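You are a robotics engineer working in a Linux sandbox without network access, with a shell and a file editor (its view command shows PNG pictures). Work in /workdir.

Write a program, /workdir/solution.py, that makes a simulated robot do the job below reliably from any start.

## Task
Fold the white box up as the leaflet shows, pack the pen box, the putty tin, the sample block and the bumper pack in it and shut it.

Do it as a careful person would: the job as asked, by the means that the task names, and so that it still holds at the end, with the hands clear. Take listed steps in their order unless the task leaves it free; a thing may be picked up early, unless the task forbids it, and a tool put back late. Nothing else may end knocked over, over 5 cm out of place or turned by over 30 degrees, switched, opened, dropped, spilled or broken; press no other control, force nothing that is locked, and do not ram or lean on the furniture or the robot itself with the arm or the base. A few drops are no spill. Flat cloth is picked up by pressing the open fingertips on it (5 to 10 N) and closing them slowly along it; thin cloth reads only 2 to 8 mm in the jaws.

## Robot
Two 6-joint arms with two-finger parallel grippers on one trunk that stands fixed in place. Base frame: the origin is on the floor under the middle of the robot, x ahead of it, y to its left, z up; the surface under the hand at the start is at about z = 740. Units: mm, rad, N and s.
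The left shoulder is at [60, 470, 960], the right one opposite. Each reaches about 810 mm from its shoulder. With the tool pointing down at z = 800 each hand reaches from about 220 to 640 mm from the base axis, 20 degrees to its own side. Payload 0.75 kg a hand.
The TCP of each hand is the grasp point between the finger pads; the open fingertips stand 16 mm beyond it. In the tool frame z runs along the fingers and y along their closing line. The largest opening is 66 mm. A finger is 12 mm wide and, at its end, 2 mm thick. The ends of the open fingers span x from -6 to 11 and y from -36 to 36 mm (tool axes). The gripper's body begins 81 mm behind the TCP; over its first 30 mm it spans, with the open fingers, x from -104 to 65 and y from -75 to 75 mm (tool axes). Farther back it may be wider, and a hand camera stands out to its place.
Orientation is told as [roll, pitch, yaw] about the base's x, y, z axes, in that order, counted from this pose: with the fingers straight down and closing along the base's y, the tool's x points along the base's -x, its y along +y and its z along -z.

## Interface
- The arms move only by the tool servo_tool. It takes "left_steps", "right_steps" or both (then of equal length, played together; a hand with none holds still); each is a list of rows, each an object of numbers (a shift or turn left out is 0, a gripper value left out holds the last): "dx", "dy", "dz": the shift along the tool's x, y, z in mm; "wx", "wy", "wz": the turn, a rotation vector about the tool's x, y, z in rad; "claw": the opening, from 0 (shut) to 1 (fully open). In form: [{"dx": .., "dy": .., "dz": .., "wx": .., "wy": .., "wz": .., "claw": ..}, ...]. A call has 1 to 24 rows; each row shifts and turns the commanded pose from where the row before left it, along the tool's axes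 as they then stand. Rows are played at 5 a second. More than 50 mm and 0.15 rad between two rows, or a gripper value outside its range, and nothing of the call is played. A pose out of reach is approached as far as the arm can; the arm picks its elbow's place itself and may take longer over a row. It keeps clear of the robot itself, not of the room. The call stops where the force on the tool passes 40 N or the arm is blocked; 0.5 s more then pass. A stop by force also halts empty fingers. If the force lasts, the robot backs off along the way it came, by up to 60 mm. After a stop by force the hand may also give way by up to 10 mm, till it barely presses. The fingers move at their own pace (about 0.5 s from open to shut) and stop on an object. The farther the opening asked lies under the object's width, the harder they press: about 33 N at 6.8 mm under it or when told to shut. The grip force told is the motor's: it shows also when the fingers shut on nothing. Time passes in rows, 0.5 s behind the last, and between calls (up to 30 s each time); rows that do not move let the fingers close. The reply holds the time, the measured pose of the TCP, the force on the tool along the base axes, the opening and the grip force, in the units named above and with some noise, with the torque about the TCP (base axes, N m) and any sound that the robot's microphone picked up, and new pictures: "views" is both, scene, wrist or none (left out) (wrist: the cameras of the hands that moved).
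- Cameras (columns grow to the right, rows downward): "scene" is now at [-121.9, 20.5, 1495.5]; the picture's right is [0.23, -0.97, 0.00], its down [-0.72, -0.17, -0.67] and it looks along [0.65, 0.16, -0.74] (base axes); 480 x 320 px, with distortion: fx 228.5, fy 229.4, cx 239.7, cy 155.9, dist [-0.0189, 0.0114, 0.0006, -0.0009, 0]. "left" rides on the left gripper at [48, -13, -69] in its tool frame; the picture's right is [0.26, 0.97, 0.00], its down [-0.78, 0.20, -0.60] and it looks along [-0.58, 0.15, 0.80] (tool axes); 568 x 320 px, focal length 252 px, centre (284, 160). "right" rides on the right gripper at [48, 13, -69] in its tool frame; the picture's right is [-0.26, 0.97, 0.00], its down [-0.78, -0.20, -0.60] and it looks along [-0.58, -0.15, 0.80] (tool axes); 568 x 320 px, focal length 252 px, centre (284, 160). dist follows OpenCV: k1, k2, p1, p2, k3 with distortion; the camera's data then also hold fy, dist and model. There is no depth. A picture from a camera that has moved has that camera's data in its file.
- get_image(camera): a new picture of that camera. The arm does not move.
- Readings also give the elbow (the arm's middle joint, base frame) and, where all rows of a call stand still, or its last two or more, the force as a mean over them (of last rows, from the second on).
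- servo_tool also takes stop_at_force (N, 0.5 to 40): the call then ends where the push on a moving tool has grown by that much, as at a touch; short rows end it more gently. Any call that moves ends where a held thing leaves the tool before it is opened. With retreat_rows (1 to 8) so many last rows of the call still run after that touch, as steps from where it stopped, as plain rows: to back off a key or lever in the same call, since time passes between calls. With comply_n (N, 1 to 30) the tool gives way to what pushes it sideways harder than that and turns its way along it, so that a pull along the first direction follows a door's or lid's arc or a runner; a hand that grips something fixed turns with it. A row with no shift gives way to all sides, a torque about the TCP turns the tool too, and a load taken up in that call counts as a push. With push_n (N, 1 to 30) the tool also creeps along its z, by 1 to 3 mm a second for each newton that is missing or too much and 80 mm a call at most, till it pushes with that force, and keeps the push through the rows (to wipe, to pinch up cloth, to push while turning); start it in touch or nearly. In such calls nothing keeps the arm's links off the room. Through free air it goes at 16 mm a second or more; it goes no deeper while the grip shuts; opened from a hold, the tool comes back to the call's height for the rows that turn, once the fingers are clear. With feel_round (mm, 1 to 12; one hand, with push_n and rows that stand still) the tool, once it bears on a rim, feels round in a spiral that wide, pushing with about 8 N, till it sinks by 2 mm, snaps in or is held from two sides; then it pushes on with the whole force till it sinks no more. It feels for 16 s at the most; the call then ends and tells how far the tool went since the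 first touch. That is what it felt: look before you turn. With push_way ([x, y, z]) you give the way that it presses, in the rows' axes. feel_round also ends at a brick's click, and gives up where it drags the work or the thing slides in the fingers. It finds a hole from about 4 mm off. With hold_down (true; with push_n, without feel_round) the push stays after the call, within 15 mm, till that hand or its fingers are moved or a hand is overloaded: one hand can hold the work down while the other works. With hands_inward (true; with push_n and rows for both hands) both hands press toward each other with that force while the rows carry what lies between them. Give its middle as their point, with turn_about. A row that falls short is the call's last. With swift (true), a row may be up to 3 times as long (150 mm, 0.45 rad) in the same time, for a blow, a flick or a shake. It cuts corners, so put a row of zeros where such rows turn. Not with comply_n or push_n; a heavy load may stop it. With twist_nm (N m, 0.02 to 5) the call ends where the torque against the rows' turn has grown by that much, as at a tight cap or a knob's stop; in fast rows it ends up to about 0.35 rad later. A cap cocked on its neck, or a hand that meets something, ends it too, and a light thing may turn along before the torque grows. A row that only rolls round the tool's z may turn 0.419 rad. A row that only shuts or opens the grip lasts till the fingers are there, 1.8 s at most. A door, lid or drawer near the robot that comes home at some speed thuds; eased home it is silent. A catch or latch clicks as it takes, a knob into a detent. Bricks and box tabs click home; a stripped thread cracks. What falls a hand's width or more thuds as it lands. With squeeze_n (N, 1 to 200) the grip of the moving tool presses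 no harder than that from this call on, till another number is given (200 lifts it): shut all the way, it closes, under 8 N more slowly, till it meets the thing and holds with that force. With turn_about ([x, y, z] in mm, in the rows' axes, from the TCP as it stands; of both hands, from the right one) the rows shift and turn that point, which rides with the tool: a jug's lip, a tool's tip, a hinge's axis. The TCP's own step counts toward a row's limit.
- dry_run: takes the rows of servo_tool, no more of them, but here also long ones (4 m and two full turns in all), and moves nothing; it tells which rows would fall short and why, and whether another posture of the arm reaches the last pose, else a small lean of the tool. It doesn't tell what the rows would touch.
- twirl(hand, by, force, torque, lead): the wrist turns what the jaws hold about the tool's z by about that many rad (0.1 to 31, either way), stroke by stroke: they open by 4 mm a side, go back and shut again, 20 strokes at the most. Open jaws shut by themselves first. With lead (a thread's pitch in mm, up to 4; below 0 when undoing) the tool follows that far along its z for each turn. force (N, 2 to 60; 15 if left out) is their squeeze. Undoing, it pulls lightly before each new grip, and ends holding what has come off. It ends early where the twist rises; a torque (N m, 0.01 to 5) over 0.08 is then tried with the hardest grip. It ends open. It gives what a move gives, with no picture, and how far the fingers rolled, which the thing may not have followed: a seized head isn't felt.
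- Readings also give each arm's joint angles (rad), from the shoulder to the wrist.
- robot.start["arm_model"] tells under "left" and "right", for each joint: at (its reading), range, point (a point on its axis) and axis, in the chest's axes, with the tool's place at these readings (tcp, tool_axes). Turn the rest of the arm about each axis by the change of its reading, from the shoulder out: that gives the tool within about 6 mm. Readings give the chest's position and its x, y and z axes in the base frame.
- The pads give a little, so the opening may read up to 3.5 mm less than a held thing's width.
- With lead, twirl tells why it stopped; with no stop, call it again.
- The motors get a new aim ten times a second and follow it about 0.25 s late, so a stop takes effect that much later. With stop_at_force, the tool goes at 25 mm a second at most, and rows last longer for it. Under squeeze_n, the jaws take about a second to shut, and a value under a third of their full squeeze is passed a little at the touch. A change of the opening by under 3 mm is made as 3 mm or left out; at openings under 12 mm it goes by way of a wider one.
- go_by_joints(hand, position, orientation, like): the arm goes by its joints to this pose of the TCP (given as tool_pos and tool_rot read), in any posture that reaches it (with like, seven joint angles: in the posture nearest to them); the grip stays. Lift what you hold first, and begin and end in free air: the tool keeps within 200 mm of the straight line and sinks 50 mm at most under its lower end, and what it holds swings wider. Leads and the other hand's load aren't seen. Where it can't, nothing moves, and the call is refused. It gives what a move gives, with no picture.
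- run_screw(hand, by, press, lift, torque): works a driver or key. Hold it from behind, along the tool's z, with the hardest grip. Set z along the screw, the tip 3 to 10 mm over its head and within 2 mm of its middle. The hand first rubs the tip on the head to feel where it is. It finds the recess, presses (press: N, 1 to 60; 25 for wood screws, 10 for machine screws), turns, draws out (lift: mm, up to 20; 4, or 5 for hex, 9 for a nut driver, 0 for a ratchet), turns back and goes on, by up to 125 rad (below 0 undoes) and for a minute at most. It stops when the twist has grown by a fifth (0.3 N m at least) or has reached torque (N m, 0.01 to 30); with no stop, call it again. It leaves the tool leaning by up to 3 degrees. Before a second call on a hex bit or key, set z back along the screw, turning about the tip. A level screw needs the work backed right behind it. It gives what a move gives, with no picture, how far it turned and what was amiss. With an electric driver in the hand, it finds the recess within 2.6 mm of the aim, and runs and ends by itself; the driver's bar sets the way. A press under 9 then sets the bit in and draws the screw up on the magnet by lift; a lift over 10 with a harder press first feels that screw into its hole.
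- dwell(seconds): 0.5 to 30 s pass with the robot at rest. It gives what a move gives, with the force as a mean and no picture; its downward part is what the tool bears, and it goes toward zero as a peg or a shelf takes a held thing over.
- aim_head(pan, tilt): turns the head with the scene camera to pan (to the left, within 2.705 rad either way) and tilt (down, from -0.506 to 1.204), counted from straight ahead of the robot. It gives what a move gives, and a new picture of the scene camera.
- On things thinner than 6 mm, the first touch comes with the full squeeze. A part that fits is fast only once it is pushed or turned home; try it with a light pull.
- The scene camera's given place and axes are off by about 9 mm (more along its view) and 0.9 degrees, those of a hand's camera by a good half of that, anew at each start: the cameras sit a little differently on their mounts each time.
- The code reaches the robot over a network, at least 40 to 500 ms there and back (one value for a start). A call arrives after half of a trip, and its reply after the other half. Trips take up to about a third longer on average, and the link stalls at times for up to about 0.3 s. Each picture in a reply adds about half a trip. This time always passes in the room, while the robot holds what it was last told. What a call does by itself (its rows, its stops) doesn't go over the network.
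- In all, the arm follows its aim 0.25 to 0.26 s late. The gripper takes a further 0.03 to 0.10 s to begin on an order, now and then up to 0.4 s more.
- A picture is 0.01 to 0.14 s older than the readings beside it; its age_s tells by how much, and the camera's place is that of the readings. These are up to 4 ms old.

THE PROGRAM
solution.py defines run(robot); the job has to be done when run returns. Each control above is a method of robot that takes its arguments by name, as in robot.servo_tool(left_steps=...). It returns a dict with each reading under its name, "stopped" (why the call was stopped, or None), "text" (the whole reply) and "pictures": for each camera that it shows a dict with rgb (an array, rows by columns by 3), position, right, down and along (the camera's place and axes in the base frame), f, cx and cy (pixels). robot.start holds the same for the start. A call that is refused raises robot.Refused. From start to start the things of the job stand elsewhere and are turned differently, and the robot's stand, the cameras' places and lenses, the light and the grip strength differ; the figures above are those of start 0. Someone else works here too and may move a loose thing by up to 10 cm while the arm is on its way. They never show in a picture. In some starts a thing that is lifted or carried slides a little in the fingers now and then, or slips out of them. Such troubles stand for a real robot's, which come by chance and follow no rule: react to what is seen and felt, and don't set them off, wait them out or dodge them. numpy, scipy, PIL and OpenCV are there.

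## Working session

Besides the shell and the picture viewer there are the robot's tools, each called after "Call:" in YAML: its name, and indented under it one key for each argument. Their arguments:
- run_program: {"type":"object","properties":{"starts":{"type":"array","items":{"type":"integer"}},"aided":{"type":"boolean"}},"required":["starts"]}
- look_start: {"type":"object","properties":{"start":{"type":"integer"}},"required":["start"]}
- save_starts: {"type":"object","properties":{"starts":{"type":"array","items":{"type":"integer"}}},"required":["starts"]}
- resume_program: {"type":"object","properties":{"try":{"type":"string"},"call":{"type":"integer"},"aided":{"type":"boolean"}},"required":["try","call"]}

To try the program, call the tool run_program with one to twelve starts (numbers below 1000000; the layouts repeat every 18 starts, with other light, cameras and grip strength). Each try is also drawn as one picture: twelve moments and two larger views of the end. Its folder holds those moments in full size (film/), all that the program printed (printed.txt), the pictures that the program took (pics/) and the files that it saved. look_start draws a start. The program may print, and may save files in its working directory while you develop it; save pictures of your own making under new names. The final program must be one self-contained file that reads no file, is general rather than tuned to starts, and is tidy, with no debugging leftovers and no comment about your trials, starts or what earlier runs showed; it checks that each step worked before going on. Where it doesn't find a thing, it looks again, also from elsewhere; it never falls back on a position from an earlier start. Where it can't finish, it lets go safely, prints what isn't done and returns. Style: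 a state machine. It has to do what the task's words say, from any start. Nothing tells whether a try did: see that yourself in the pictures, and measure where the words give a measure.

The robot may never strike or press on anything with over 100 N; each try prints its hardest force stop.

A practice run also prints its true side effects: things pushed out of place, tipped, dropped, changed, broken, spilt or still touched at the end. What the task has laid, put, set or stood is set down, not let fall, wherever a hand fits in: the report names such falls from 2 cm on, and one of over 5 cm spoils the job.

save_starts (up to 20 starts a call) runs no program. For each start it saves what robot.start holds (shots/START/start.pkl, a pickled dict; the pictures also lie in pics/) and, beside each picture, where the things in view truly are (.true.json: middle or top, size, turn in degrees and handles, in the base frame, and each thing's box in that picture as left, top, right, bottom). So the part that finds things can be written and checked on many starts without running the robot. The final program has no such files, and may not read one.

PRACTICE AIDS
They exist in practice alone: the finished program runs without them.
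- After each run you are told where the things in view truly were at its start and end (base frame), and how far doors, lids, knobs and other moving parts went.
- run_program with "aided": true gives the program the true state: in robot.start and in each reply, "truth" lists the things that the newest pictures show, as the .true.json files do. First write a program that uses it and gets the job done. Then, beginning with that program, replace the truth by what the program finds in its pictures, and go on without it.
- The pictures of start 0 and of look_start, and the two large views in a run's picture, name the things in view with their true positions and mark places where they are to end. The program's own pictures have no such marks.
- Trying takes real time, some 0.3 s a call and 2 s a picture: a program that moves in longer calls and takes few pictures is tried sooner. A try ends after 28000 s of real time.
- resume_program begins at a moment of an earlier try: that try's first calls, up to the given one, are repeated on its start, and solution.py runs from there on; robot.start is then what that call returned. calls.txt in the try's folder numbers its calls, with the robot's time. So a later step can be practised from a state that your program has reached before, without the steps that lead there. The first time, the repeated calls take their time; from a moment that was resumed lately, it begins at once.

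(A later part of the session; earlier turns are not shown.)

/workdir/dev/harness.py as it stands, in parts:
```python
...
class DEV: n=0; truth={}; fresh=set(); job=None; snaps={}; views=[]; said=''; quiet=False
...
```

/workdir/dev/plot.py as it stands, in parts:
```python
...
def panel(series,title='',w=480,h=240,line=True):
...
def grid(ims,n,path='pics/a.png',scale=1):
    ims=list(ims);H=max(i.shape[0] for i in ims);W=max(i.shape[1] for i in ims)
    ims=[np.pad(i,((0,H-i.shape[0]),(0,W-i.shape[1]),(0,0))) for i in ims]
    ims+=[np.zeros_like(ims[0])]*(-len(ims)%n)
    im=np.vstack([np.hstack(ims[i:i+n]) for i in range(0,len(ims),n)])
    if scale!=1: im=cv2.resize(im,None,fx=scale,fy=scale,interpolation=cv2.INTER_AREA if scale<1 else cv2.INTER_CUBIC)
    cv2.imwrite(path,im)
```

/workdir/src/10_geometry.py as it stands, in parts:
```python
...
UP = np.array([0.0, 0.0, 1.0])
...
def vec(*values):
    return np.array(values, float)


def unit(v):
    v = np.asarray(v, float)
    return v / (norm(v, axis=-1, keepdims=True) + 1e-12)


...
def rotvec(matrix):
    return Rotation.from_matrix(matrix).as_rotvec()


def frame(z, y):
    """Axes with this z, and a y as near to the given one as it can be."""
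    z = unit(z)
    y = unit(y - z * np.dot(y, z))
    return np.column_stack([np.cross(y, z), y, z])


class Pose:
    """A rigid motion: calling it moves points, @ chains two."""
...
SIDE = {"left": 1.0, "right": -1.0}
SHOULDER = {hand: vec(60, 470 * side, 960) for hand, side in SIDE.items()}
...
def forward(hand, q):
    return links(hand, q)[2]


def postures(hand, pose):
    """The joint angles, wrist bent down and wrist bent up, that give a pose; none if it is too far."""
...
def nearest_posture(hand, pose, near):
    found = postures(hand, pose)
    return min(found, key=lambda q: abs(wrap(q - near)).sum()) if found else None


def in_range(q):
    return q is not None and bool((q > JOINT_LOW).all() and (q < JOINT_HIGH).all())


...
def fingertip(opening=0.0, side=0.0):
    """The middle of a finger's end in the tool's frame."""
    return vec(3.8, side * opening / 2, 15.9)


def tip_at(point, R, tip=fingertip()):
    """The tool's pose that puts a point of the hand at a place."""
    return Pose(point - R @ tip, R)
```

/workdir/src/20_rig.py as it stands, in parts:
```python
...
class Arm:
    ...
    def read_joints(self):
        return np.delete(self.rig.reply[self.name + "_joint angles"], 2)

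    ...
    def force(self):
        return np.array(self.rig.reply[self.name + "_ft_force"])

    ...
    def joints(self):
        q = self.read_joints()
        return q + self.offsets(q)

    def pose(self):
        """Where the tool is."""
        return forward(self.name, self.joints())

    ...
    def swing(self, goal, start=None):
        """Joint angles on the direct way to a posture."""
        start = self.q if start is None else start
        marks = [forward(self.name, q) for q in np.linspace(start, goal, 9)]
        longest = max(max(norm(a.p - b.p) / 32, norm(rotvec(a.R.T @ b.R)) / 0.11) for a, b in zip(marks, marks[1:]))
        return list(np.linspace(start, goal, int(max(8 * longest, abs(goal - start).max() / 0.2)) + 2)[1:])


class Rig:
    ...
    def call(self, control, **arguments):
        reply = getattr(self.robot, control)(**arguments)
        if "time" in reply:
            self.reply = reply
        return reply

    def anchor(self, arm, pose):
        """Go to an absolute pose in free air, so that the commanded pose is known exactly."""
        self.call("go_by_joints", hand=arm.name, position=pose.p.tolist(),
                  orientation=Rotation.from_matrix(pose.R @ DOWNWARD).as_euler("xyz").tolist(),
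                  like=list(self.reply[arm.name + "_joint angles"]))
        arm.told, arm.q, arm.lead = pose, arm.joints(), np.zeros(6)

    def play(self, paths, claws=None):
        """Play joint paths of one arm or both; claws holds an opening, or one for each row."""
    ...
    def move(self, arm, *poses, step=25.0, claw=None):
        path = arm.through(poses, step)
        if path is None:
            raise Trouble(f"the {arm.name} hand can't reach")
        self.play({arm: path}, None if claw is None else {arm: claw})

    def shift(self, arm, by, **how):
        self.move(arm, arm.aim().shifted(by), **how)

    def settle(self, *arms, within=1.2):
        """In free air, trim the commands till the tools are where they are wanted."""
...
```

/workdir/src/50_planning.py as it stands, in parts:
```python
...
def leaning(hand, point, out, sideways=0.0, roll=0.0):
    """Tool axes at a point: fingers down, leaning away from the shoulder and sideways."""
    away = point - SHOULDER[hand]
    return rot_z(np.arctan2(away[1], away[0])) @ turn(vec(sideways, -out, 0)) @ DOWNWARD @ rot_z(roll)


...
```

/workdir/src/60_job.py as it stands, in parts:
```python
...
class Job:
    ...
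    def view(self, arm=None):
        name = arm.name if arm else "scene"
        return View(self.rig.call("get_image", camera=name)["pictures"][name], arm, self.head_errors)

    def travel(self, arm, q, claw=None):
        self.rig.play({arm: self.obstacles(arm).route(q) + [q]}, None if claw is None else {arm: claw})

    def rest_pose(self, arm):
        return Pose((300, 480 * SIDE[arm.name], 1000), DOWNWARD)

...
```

```bash
cd /workdir; cat dev/build.py dev/harness.py dev/e.py dev/last.sh dev/show.py dev/load.py dev/plot.py
```

```text
# usage: build.py experiment.py [run_dir mark]
import sys,glob,pickle,base64
s=''.join(open(f).read() for f in sorted(glob.glob('/workdir/src/*.py')))
snap=None
if len(sys.argv)>2:
    d=glob.glob('/workdir/runs/'+sys.argv[2]+'*')[0]
    m=pickle.load(open(d+'/snaps.pkl','rb'))[sys.argv[3]];snap=base64.b64encode(pickle.dumps(m));print('resume',d,'call',m['n'])
if len(sys.argv)>1: s+=open('/workdir/dev/harness.py').read()+f'\nSNAP={snap!r}\n'+open(sys.argv[1]).read()
compile(s,'solution.py','exec');open('/workdir/solution.py','w').write(s)


# ---- development harness
import pickle, base64, time, traceback
np.set_printoptions(precision=1,suppress=True,linewidth=200,legacy='1.25')
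LOG=open('log.txt','w')
def note(*a): print(*a,file=LOG,flush=True)
TRUE={'left side':'side-','right side':'side+','left front ear':'front ear-','right front ear':'front ear+','left back ear':'back ear-','right back ear':'back ear+','front wall':'front','wall top':'rim','inner wall':'inner','back wall':'back','lid':'lid','left lid wing':'wing-','right lid wing':'wing+','lid flap':'flap'}
SHORT=lambda n:n.replace('front ear','fe').replace('back ear','be').replace('side','s').replace('wing','w')
class DEV: n=0; truth={}; fresh=set(); job=None; snaps={}; views=[]; said=''; quiet=False
def tsum():
    d=DEV.truth
    s=' '.join(f"{SHORT(v)}={d['white box '+k]['now']:.0f}" for k,v in TRUE.items() if 'white box '+k in DEV.fresh and abs(d['white box '+k]['now'])>1.4)
    b=d.get('white box')
    s=('[%.0f %.0f %.0f y%.0f t%.0f] '%(*b['centre'],b['yaw'],b['tilt']) if b else '')+s
    if s==DEV.said: return ''
    DEV.said=s; return s
def true_angles(): return {v:DEV.truth['white box '+k]['now'] for k,v in TRUE.items() if 'white box '+k in DEV.truth}
def pack(v):
    if isinstance(v,Arm): return ('@arm',v.name)
    if isinstance(v,dict): return {pack(k):pack(x) for k,x in v.items()}
    if isinstance(v,list): return [pack(x) for x in v]
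    if isinstance(v,np.ndarray): return v.copy()
    if type(v).__name__ in('Pose','Box','Thing','Room'): return ('@obj',type(v).__name__,pack(v.__dict__))
    return v
def unpack(v,job):
    if isinstance(v,tuple) and len(v) and isinstance(v[0],str) and v[0]=='@arm': return job.rig.arms[v[1]]
    if isinstance(v,tuple) and len(v) and isinstance(v[0],str) and v[0]=='@obj':
        c=globals()[v[1]];o=c.__new__(c);o.__dict__.update(unpack(v[2],job));return o
    if isinstance(v,dict): return {unpack(k,job):unpack(x,job) for k,x in v.items()}
    if isinstance(v,list): return [unpack(x,job) for x in v]
    return v
def mark(name):
    job=DEV.job
    job.rig.call('dwell',seconds=0.5)
    s={'n':DEV.n,'job':pack({k:v for k,v in job.__dict__.items() if k!='rig'}),'arms':{h:pack({k:v for k,v in a.__dict__.items() if k!='rig'}) for h,a in job.rig.arms.items()},'truth':dict(DEV.truth)}
    DEV.snaps[name]=s;pickle.dump(DEV.snaps,open('snaps.pkl','wb'));note('==== MARK',name,'call',DEV.n,'t',job.rig.reply['time'])
_call=Rig.call
def _logged(self,control,**kw):
    r=_call(self,control,**kw);DEV.n+=1
    if 'truth' in r:
        DEV.fresh={t['name'] for t in r['truth']};DEV.truth.update({t['name']:t for t in r['truth']})
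    if DEV.quiet and not r['stopped']: return r
    extra=[l for l in r['text'].split('\n') if (l.split(':')[0] not in r or 'sound' in l or 'hear' in l) and 'mean' not in l]
    s=''
    for h,a in self.arms.items():
        if h+'_steps' in kw:
            m,w=a.pose(),a.aim();B=DEV.job.box.pose() if DEV.job.box else Pose()
            s+=f" {h[0].upper()}{len(kw[h+'_steps'])} {B.back(m(fingertip())).round(0).astype(int)} e{((m(fingertip())-w(fingertip()))@B.R).round(1)} F{(a.force()@B.R).round().astype(int)} o{a.opening():.0f}"
            if abs(a.joints()-a.q).max()>.15: s+=f' POSTURE{a.joints()} {a.q}'
    t=tsum()
    if s or t or extra: note(DEV.n,' '.join((s or control).split()),r['stopped'] or '',extra or '',t)
    return r
Rig.call=_logged
_view=Job.view
def _seen(self,arm=None):
    v=_view(self,arm)
    DEV.views.append({'n':DEV.n,'arm':arm and arm.name,'png':cv2.imencode('.png',v.rgb)[1],'cam':{'f':v.focal[0],'fy':v.focal[1],'cx':v.centre[0]+.5,'cy':v.centre[1]+.5,'dist':v.dist,'position':v.given.p,'along':v.given.R[:,2],'down':v.given.R[:,1]},'reply':{k:x for k,x in self.rig.reply.items() if k not in('pictures','truth','text')},'errors':{h:a.errors.copy() for h,a in self.rig.arms.items()},'head':self.head_errors.copy(),'box':pack(self.box),'truth':{k:DEV.truth[k] for k in DEV.fresh}})
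    return v
Job.view=_seen
def run(robot):
    job=DEV.job=Job(robot)
    s=SNAP and pickle.loads(base64.b64decode(SNAP))
    if s and robot.start.get('time',1)>0:
        job.__dict__.update(unpack(s['job'],job));DEV.n=s['n'];DEV.truth=s['truth']
        for h,a in job.rig.arms.items(): a.__dict__.update(unpack(s['arms'][h],job))
    try: experiment(job)
    except Exception: note(traceback.format_exc()[-900:])
    pickle.dump(DEV.views,open('views.pkl','wb'))
def experiment(job):
    DEV.quiet=True; job.survey(); DEV.quiet=False; mark('cal')
    rig,L,R=job.rig,job.left,job.right;B=job.box.pose()
    p=B([0,70,0]);Rl=leaning('left',p,0.1)
    job.travel(L,postures('left',tip_at(p+25*UP,Rl))[0],claw=0);rig.settle(L)
    rig.move(L,tip_at(p+6*UP,Rl),step=8)
    for i in range(7): rig.shift(L,-2*UP)
    job.view()
    t=0.35;Rr=B.R@frame(vec(np.sin(t),0,-np.cos(t)),vec(-1,0,0));tip=fingertip(66,1)
    job.travel(R,postures('right',tip_at(B([-148,-60,25]),Rr,tip))[0]);rig.settle(R)
    rig.move(R,tip_at(B([-148,-60,4]),Rr,tip),step=8)
    for i in range(4): rig.shift(R,-1.5*UP)
    job.view(R);job.view()
    for i in range(8): rig.shift(R,B.R@[2,0,0])
    job.view(R);job.view()
    for i in range(5): rig.shift(R,B.R@[.5,0,3])
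    job.view(R);job.view()
ls -d /workdir/runs/* | tail -1
# usage: show.py run(prefix or -) cols scale n1 n2 ... (call numbers; none = all)
from load import *
def rundir(a): return sorted(glob.glob('/workdir/runs/'+('' if a=='-' else a)+'*'))[-1 if a=='-' else 0]
def getviews(a): return pickle.load(open(rundir(a)+'/views.pkl','rb'))
def mkview(d):
    rig=Rig(FakeRobot(d['reply']))
    for h,a in rig.arms.items(): a.errors=d['errors'][h];a.q=a.joints()
    v=View({**d['cam'],'rgb':cv2.imdecode(d['png'],1)},d['arm'] and rig.arms[d['arm']],d['head']);v.rig=rig;return v
def mkbox(d): b=d['box'][2];return Box(*b['place'],b['angles'])
def crop(v,d,im,k=1):
    if d['arm']: return np.ascontiguousarray(im[::-1,::-1])
    u=v.project(mkbox(d).pose()([0,50,50])).astype(int) if d['box'] else (240,160)
    x,y=np.clip(u[0]-95,0,290),np.clip(u[1]-60,0,210)
    return cv2.resize(im[y*k:(y+107)*k,x*k:(x+190)*k],(568,320),interpolation=cv2.INTER_CUBIC)
if __name__=='__main__':
    ns=list(map(int,sys.argv[4:]));ims=[]
    for d in getviews(sys.argv[1]):
        if ns and (d['n'] not in ns if ns[0]>0 else d['n']<-ns[0]): continue
        v=mkview(d);im=crop(v,d,v.rgb[...,::-1]);cv2.putText(im,f"{d['n']} {d['arm'] or ''}",(5,20),0,.7,(0,255,255),2);ims.append(im)
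    grid(ims,int(sys.argv[2]),scale=float(sys.argv[3]))
import glob,sys,pickle
sys.path.insert(0,'/workdir/dev')
for _f in sorted(glob.glob('/workdir/src/*.py')): exec(compile(open(_f).read(),_f,'exec'))
from plot import panel,grid
np.set_printoptions(precision=1,suppress=True,linewidth=200,legacy='1.25')
class FakeRobot:
    def __init__(s,start): s.start=start
import numpy as np, cv2
COL=[(200,0,0),(0,0,220),(0,150,0),(0,140,220),(160,0,160),(100,100,100),(160,160,0)]
def panel(series,title='',w=480,h=240,line=True):
    im=np.full((h,w,3),255,np.uint8)
    S=[(np.arange(len(s)),np.array(s)) if not isinstance(s,tuple) else (np.array(s[0]),np.array(s[1])) for s in series]
    x0=min(s[0].min() for s in S);x1=max(s[0].max() for s in S);y0=min(s[1].min() for s in S);y1=max(s[1].max() for s in S)
    T=lambda x,y:(int(40+(x-x0)/(x1-x0+1e-9)*(w-50)),int(h-20-(y-y0)/(y1-y0+1e-9)*(h-40)))
    def ticks(a,b):
        st=10**np.floor(np.log10((b-a+1e-9)/2)); st*=1 if (b-a)/st<8 else 2 if (b-a)/st<15 else 5
        return np.arange(np.ceil(a/st)*st,b,st)
    for y in ticks(y0,y1): cv2.line(im,T(x0,y),T(x1,y),(220,220,220)); cv2.putText(im,'%g'%round(y,5),(0,T(x0,y)[1]+4),0,.35,(0,0,0))
    for x in ticks(x0,x1): cv2.line(im,T(x,y0),T(x,y1),(220,220,220)); cv2.putText(im,'%g'%round(x,5),(T(x,y0)[0]-8,h-5),0,.35,(0,0,0))
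    for (X,Y),c in zip(S,COL):
        P=[T(x,y) for x,y in zip(X,Y)]
        if line: cv2.polylines(im,[np.array(P)],False,c,1,cv2.LINE_AA)
        for p in P: cv2.circle(im,p,2,c,-1)
    cv2.putText(im,title,(45,12),0,.45,(0,0,0))
    return im
def grid(ims,n,path='pics/a.png',scale=1):
    ims=list(ims);H=max(i.shape[0] for i in ims);W=max(i.shape[1] for i in ims)
    ims=[np.pad(i,((0,H-i.shape[0]),(0,W-i.shape[1]),(0,0))) for i in ims]
    ims+=[np.zeros_like(ims[0])]*(-len(ims)%n)
    im=np.vstack([np.hstack(ims[i:i+n]) for i in range(0,len(ims),n)])
    if scale!=1: im=cv2.resize(im,None,fx=scale,fy=scale,interpolation=cv2.INTER_AREA if scale<1 else cv2.INTER_CUBIC)
    cv2.imwrite(path,im)
```

```bash
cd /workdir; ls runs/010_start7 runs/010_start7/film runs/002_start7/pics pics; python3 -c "
import json
d=json.load(open('shots/7/pics/000_scene.true.json'))
print(json.dumps(d)[:3500])"
```

```text
pics:
a.png
all.png
b.png

runs/002_start7/pics:
000_left.json
000_left.png
000_right.json
000_right.png
000_scene.json
000_scene.png

runs/010_start7:
calls.txt
film
film.png
log.txt
pics
printed.txt
snaps.pkl
solution.py
views.pkl

runs/010_start7/film:
00_0s.png
01_5s.png
02_26s.png
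03_40s.png
04_54s.png
05_69s.png
06_95s.png
07_108s.png
08_124s.png
09_136s.png
10_150s.png
11_156s.png
{"time_s": 0.0, "things": [{"name": "white box", "centre": [451.0, 83.0, 741.0], "size": [183.0, 193.0, 3.0], "yaw": 4.0, "tilt": 0, "foot_top_z": [740.0, 743.0], "box": [198, 153, 244, 187]}, {"name": "pen box", "centre": [373.0, 570.0, 750.0], "size": [115.0, 20.0, 20.0], "yaw": -3.0, "tilt": 0, "foot_top_z": [740.0, 760.0], "box": [93, 169, 112, 195]}, {"name": "white box inside", "top": [451.0, 85.0, 743.0], "size": [156.0, 156.0], "yaw": 4.0}, {"name": "putty tin", "centre": [581.0, 472.0, 750.0], "size": [50.0, 50.0, 20.0], "yaw": 105.0, "tilt": 0, "foot_top_z": [740.0, 760.0], "box": [136, 140, 147, 150]}, {"name": "sample block", "centre": [383.0, -263.0, 749.0], "size": [75.0, 45.0, 19.0], "yaw": 127.0, "tilt": 0, "foot_top_z": [740.0, 759.0], "box": [291, 172, 311, 191]}, {"name": "bumper pack", "centre": [561.0, -231.0, 750.0], "size": [60.0, 40.0, 20.0], "yaw": -160.0, "tilt": 0, "foot_top_z": [740.0, 760.0], "box": [282, 144, 294, 157]}, {"name": "white box left front ear", "centre": [344.0, -47.0, 741.0], "handles": [[355.0, -69.0, 741.0]], "moves": "turns", "axis": [-1.0, -0.07, 0.0], "pivot": [341.0, -18.0, 741.0], "now": -0.0, "shut_open": [90.0, 0.0], "box": [243, 185, 258, 196]}, {"name": "white box left lid wing", "centre": [329.0, 316.0, 741.0], "handles": [[314.0, 326.0, 741.0]], "moves": "turns", "axis": [-0.07, 1.0, 0.0], "pivot": [348.0, 314.0, 741.0], "now": 0.0, "shut_open": [90.0, 0.0], "box": [143, 187, 184, 198]}, {"name": "white box lid", "centre": [435.0, 320.0, 741.0], "moves": "turns", "axis": [1.0, 0.07, 0.0], "pivot": [441.0, 228.0, 741.0], "now": 0.0, "shut_open": [90.0, 0.0], "box": [141, 155, 189, 190]}, {"name": "white box left back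 ear", "centre": [327.0, 195.0, 741.0], "handles": [[336.0, 217.0, 741.0]], "moves": "turns", "axis": [1.0, 0.07, 0.0], "pivot": [328.0, 168.0, 741.0], "now": 0.0, "shut_open": [90.0, 0.0], "box": [184, 188, 198, 198]}, {"name": "white box left side", "centre": [335.0, 75.0, 741.0], "moves": "turns", "axis": [-0.07, 1.0, 0.0], "pivot": [360.0, 77.0, 741.0], "now": 0.0, "shut_open": [90.0, 0.0], "box": [197, 185, 244, 198]}, {"name": "white box back wall", "centre": [443.0, 204.0, 741.0], "moves": "turns", "axis": [1.0, 0.07, 0.0], "pivot": [445.0, 179.0, 741.0], "now": -0.0, "shut_open": [90.0, 0.0], "box": [185, 154, 200, 188]}, {"name": "white box lid flap", "centre": [428.0, 431.0, 741.0], "handles": [[427.0, 444.0, 741.0]], "moves": "turns", "axis": [1.0, 0.07, 0.0], "pivot": [429.0, 411.0, 741.0], "now": 0.0, "shut_open": [90.0, 0.0], "box": [132, 158, 149, 188]}, {"name": "white box wall top", "centre": [461.0, -66.0, 741.0], "moves": "turns", "axis": [-1.0, -0.07, 0.0], "pivot": [461.0, -62.0, 741.0], "now": -0.0, "shut_open": [90.0, 0.0], "box": [251, 153, 257, 184]}, {"name": "white box front wall", "centre": [459.0, -38.0, 741.0], "moves": "turns", "axis": [-1.0, -0.07, 0.0], "pivot": [458.0, -14.0, 741.0], "now": -0.0, "shut_open": [90.0, 0.0], "box": [241, 152, 255, 186]}, {"name": "white box inner wall", "centre": [463.0, -93.0, 741.0], "handles": [[464.0, -109.0, 741.0]], "moves": "turns", "axis": [-1.0, -0.07, 0.0], "pivot": [461.0, -69.0, 741.0], "now": 0.0, "shut_open": [90.0, 0.0], "box": [252, 153, 268, 184]}]}
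```

View /workdir/start0/pics/000_scene.png

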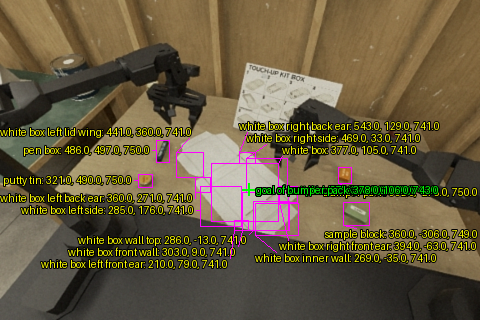

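```bash
cd /workdir; python3 - <<'E'
s=open('dev/harness.py').read()
s=s.replace("said=''; quiet=False","said=''; quiet=False; rec=[]")
s=s.replace("    if DEV.quiet and not","""    for h,a in self.arms.items():
        if h+'_steps' in kw: DEV.rec.append((DEV.n,h,nearest_posture(h,a.told,a.q),a.read_joints(),a.force(),np.array(r[h+'_wrist_torque']),a.q.copy(),a.joints(),a.lead.copy()))
    if DEV.quiet and not""")
s=s.replace("    pickle.dump(DEV.views,open('views.pkl','wb'))","    pickle.dump(DEV.views,open('views.pkl','wb'));pickle.dump(DEV.rec,open('rec.pkl','wb'))")
open('dev/harness.py','w').write(s)
E
cat > dev/e.py <<'E'
def experiment(job):
    rig,L,R=job.rig,job.left,job.right;B=job.box.pose()
    p=B([30,70,0]);Rl=leaning('left',p,0.1)
    job.travel(L,postures('left',tip_at(p+25*UP,Rl))[0],claw=0);rig.settle(L)
    rig.move(L,tip_at(p+6*UP,Rl),step=8)
    back=unit((SHOULDER['left']-p)*(1,1,0))
    for i in range(3): rig.shift(L,-2*UP)
    for i in range(5): rig.shift(L,-2*UP+1.0*back)
    job.view()
    t=0.6;Rr=B.R@frame(vec(np.sin(t),0,-np.cos(t)),vec(-1,0,0));tip=fingertip(66,1)
    job.travel(R,postures('right',tip_at(B([-148,-40,25]),Rr,tip))[0]);rig.settle(R)
    rig.move(R,tip_at(B([-148,-40,4]),Rr,tip),step=8)
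    for i in range(4): rig.shift(R,-2*UP)
    job.view(R);job.view()
    for i in range(6): rig.shift(R,B.R@[4,0,0])
    job.view(R);job.view()
    for i in range(6):
        rig.shift(R,B.R@[.5,0,3]);job.view()
    job.view(R)
    for i in range(8):
        rig.shift(R,B.R@[7,0,2]);job.view()
    job.view(R)
    for i in range(4):
        rig.shift(R,B.R@[-20,0,0]);job.view()
    job.view(R)
    rig.call('dwell',seconds=10);job.view()
E
python3 dev/build.py dev/e.py 010 cal
```

```text
resume /workdir/runs/010_start7 call 47
```

Call:
resume_program:
  try: "010_start7"
  call: 47
  aided: true

```text
start 7: the program ran to its end; ended at 185 s after 74 calls; force stops 0; side effects: kit box is still touched; picture: runs/011_start7/film.png
truly, at the start (base frame, mm): white box middle [451.0, 83.0, 741.0], turned 4.0 degrees; pen box middle [373.0, 570.0, 750.0], turned -3.0 degrees; white box inside top [451.0, 85.0, 743.0], turned 4.0 degrees; putty tin middle [581.0, 472.0, 750.0], turned 105.0 degrees; sample block middle [383.0, -263.0, 749.0], turned 127.0 degrees; bumper pack middle [561.0, -231.0, 750.0], turned -160.0 degrees; white box left front ear middle [344.0, -47.0, 741.0], turned to -0.0 degrees (shut 90.0, open 0.0); white box left lid wing middle [329.0, 316.0, 741.0], turned to 0.0 degrees (shut 90.0, open 0.0); white box lid middle [435.0, 320.0, 741.0], turned to 0.0 degrees (shut 90.0, open 0.0); white box left back ear middle [327.0, 195.0, 741.0], turned to 0.0 degrees (shut 90.0, open 0.0); white box left side middle [335.0, 75.0, 741.0], turned to 0.0 degrees (shut 90.0, open 0.0); white box back wall middle [443.0, 204.0, 741.0], turned to -0.0 degrees (shut 90.0, open 0.0); white box lid flap middle [428.0, 431.0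, 741.0], turned to 0.0 degrees (shut 90.0, open 0.0); white box wall top middle [461.0, -66.0, 741.0], turned to -0.0 degrees (shut 90.0, open 0.0); white box front wall middle [459.0, -38.0, 741.0], turned to -0.0 degrees (shut 90.0, open 0.0); white box inner wall middle [463.0, -93.0, 741.0], turned to 0.0 degrees (shut 90.0, open 0.0)
truly, at the end (base frame, mm): white box middle [454.0, 81.0, 741.0], turned 4.0 degrees; pen box middle [373.0, 570.0, 750.0], turned -3.0 degrees; white box inside top [454.0, 83.0, 743.0], turned 4.0 degrees; putty tin middle [581.0, 472.0, 750.0], turned 105.0 degrees; bumper pack middle [561.0, -231.0, 750.0], turned -160.0 degrees; white box back wall middle [445.0, 202.0, 742.0], turned to 0.0 degrees (shut 90.0, open 0.0); white box left side middle [338.0, 73.0, 742.0], turned to 0.5 degrees (shut 90.0, open 0.0); white box right back ear middle [561.0, 210.0, 742.0], turned to 0.0 degrees (shut 90.0, open 0.0); white box right side middle [570.0, 90.0, 742.0], turned to 0.0 degrees (shut 90.0, open 0.0); white box left back ear middle [329.0, 193.0, 742.0], turned to 0.0 degrees (shut 90.0, open 0.0); white box front wall middle [463.0, -40.0, 742.0], turned to -0.0 degrees (shut 90.0, open 0.0); white box lid middle [436.0, 318.0, 742.0], turned to -0.0 degrees (shut 90.0, open 0.0); white box wall top middle [465.0, -68.0, 742.0], turned to -0.0 degrees (shut 90.0, open 0.0); white box right lid wing middle [542.0, 329.0, 742.0], turned to 0.0 degrees (shut 90.0, open 0.0); white box inner wall middle [467.0, -95.0, 742.0], turned to -0.0 degrees (shut 90.0, open 0.0); white box right front ear middle [579.0, -32.0, 742.0], turned to -0.0 degrees (shut 90.0, open 0.0)
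truly, parts that move: white box left front ear turns from 90 (shut) to 0 (open) degrees: -0 at the start, -0 to -0 on the way, -0 at the end; white box left lid wing turns from 90 (shut) to 0 (open) degrees: 0 at the start, 0 to 0 on the way, 0 at the end; white box lid turns from 90 (shut) to 0 (open) degrees: 0 at the start, 0 to 0 on the way, -0 at the end; white box left back ear turns from 90 (shut) to 0 (open) degrees: 0 at the start, 0 to 0 on the way, 0 at the end; white box left side turns from 90 (shut) to 0 (open) degrees: 0 at the start, 0 to 1.2 on the way, 0.5 at the end; white box back wall turns from 90 (shut) to 0 (open) degrees: -0 at the start, -0 to -0 on the way, 0 at the end; white box lid flap turns from 90 (shut) to 0 (open) degrees: 0 at the start, 0 to 0 on the way, 0 at the end; white box wall top turns from 90 (shut) to 0 (open) degrees: -0 at the start, -0 to -0 on the way, -0 at the end
```

```bash
cd /workdir; cat $(dev/last.sh)/log.txt
```

```text
48 L18 [27 69 27] e[-2.5 -1.2 2.5] F[-3 3 1] o0   [451 83 741 y4 t0] 
49 L1 [33 70 25] e[2.7 0.5 0.4] F[-3 3 2] o0   
50 L1 [30 71 24] e[-0.2 0.9 -0.6] F[-3 3 1] o0   
51 L3 [29 71 5] e[-0.6 0.8 -0.8] F[1 0 1] o0   
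52 L1 [29 71 3] e[-1. 1.2 -0.8] F[ 1 -1 2] o0   
53 L1 [29 71 2] e[-1. 1.2 0.1] F[-1 2 5] o0   
54 L1 [29 71 2] e[-0.8 1.1 2.2] F[-3 4 8] o0   
55 L1 [29 71 2] e[0.2 0.1 4.2] F[-2 2 13] o0   
56 L1 [30 71 3] e[ 1.1 -0.6 6.5] F[-1 3 14] o0   
57 L1 [30 70 3] e[ 2.1 -1.5 9.1] F[-3 3 16] o0   
58 L1 [30 71 2] e[ 2.7 -2. 10.3] F[-2 3 16] o0   [451 82 741 y4 t0] 
59 L1 [30 71 2] e[ 3.5 -2.7 12.3] F[-3 1 18] o0   [452 82 741 y4 t0] 
61 R24 [-88 -86 70] e[-2.5 0.5 0.5] F[-2 -5 2] o66   
62 R3 [-126 -38 46] e[-5.2 1.8 2.3] F[-3 -5 1] o66   
63 R1 [-117 -43 43] e[ 3.5 -3. -0.2] F[-3 -5 1] o66   
64 R1 [-119 -40 44] e[1.8 0.1 0.1] F[-1 -5 1] o66   
65 R1 [-121 -40 43] e[ 0.3 0. -0.9] F[ 1 5 -1] o66   
66 R3 [-123 -39 22] e[-1.9 0.5 -0.3] F[-1 -4 0] o66   
67 R1 [-123 -40 20] e[-2.1 0.5 -0.5] F[-2 -4 1] o66   
68 R1 [-123 -39 19] e[-1.8 1. 0.6] F[-2 -5 1] o66   
69 R1 [-122 -38 17] e[-1.5 1.9 0.7] F[-1 -5 2] o66   
70 R1 [-122 -38 17] e[-1.2 2.4 2.9] F[-2 -5 4] o66   
73 R1 [-121 -35 18] e[-4.4 4.5 3.2] F[-4 -7 5] o66   
74 R1 [-119 -35 18] e[-6.2 4.8 3.5] F[-3 -6 3] o66   
75 R1 [-117 -33 18] e[-8.2 6.9 3.6] F[-5 -6 6] o66   
76 R1 [-115 -33 17] e[-10.5 6.7 2.5] F[-2 -4 3] o66   
77 R1 [-112 -32 18] e[-11.3 7.7 2.9] F[-5 -6 5] o66   
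78 R1 [-111 -31 17] e[-14.2 8.7 2.8] F[-8 -8 7] o66   
81 R1 [-111 -31 18] e[-14.9 9.4 0.8] F[-6 -4 -2] o66   [453 82 741 y4 t0] 
83 R1 [-111 -31 18] e[-15.4 9.4 -2.2] F[-5 -1 -3] o66   
85 R1 [-111 -32 18] e[-15.9 8.3 -5.2] F[-3 1 -3] o66   [453 81 741 y4 t0] 
87 R1 [-110 -33 19] e[-15.7 7. -7.9] F[-4 -1 -2] o66   
89 R1 [-94 -42 23] e[ 0.5 -2.3 -6.3] F[ 0 -1 -2] o66   [454 81 741 y4 t0] 
91 R1 [-93 -42 27] e[ 1.1 -1.8 -5.2] F[ 1 1 -3] o66   
94 R1 [-89 -41 30] e[-1.9 -1.1 -4.5] F[-2 -4 1] o66   
96 R1 [-81 -39 37] e[-1.6 1.3 0.2] F[-3 -6 1] o66   
98 R1 [-75 -39 38] e[-1.8 1.1 -0.2] F[-2 -6 1] o66   
100 R1 [-67 -40 41] e[-1. 0.3 0.2] F[-3 -6 1] o66   
102 R1 [-60 -40 43] e[-0.9 0.4 0.4] F[-2 -5 2] o66   
104 R1 [-53 -40 44] e[-1.1 0. -0.6] F[-3 -6 2] o66   
106 R1 [-45 -41 46] e[-0.2 -0.9 -0.3] F[-3 -5 2] o66   
108 R1 [-39 -39 49] e[-1. 1.3 0.5] F[-2 -2 0] o66   
111 R1 [-61 -37 43] e[-3.6 2.7 -5.5] F[ 3 7 -2] o66   
113 R1 [-81 -39 43] e[-2.9 1.4 -5.9] F[ 3 6 -2] o66   
115 R1 [-101 -37 44] e[-3.4 2.9 -4.7] F[ 3 6 -3] o66   
117 R1 [-120 -39 44] e[-1.8 0.6 -4.7] F[ 2 5 -2] o66   
```

```bash
cd /workdir; cat > dev/fitk.py <<'E'
from load import *
rec=[r for f in sys.argv[1:] for r in pickle.load(open(glob.glob('/workdir/runs/'+f+'*')[0]+'/rec.pkl','rb'))]
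def jac(h,q):
    P=forward(h,q);J=np.zeros((6,6))
    for i in range(6):
        Q=forward(h,q+1e-5*np.eye(6)[i]);J[:3,i]=(Q.p-P.p)/1e-5/1000;J[3:,i]=rotvec(Q.R@P.R.T)/1e-5
    return J
ims=[]
for j in range(6):
    S=[]
    for h in('left','right'):
        X=[];Y=[]
        for n,hh,qc,q,F,T,*_ in rec:
            if hh==h: X.append(1000*(q-qc)[j]);Y.append((jac(h,q).T@np.r_[F,T])[j])
        S.append((X,Y));print(j,h,np.round(np.polyfit(np.array(X)/1000,Y,1),2).tolist())
    ims.append(panel(S,f'j{j}',line=False))
grid(ims,3)
E
python3 dev/fitk.py 011; cp pics/a.png pics/b.png; python3 dev/show.py - 2 1 71 79 92 80
```

```text
0 left [10.35, -0.29]
0 right [58.35, -0.4]
1 left [406.99, -3.53]
1 right [36.54, -0.41]
2 left [219.21, -2.52]
2 right [88.35, -0.71]
3 left [7.4, -0.07]
3 right [34.45, 0.11]
4 left [38.95, 0.3]
4 right [-79.69, 0.65]
5 left [3.22, 0.03]
5 right [3.86, -0.02]
```

View /workdir/pics/b.png

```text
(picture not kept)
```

View /workdir/pics/a.png

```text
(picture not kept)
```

```bash
cd /workdir; cat > dev/e.py <<'E'
def experiment(job):
    rig,L,R=job.rig,job.left,job.right;DEV.quiet=True
    for arm in (L,R): rig.anchor(arm,job.rest_pose(arm))
    ch=np.random.default_rng(int(abs(rig.robot.start['left_tool_pos'][0]*10)))
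    def pick(arm):
        while True:
            p=vec(ch.uniform(300,600),SIDE[arm.name]*ch.uniform(170,420),ch.uniform(830,900))
            q=(postures(arm.name,Pose(p,leaning(arm.name,p,ch.uniform(-.3,.8),ch.uniform(-.6,.6),ch.uniform(-2.5,2.5)))) or [None])[0]
            if in_range(q) and q[4]>.45 and abs(q[3])<1.3 and q[2]>.6 and abs(q[5])<2.7 and q[4]<2: return q
    for i in range(22):
        q={a:pick(a) for a in (L,R)}
        rig.play({a:a.swing(q[a]) for a in q})
        for k in range(5):
            rig.play({a:[a.q+ch.choice([-1,1],6)*ch.uniform(.004,.02,6)] for a in q})
        rig.play({a:[a.q] for a in q})
E
python3 dev/build.py dev/e.py
```

```text
(no output)
```

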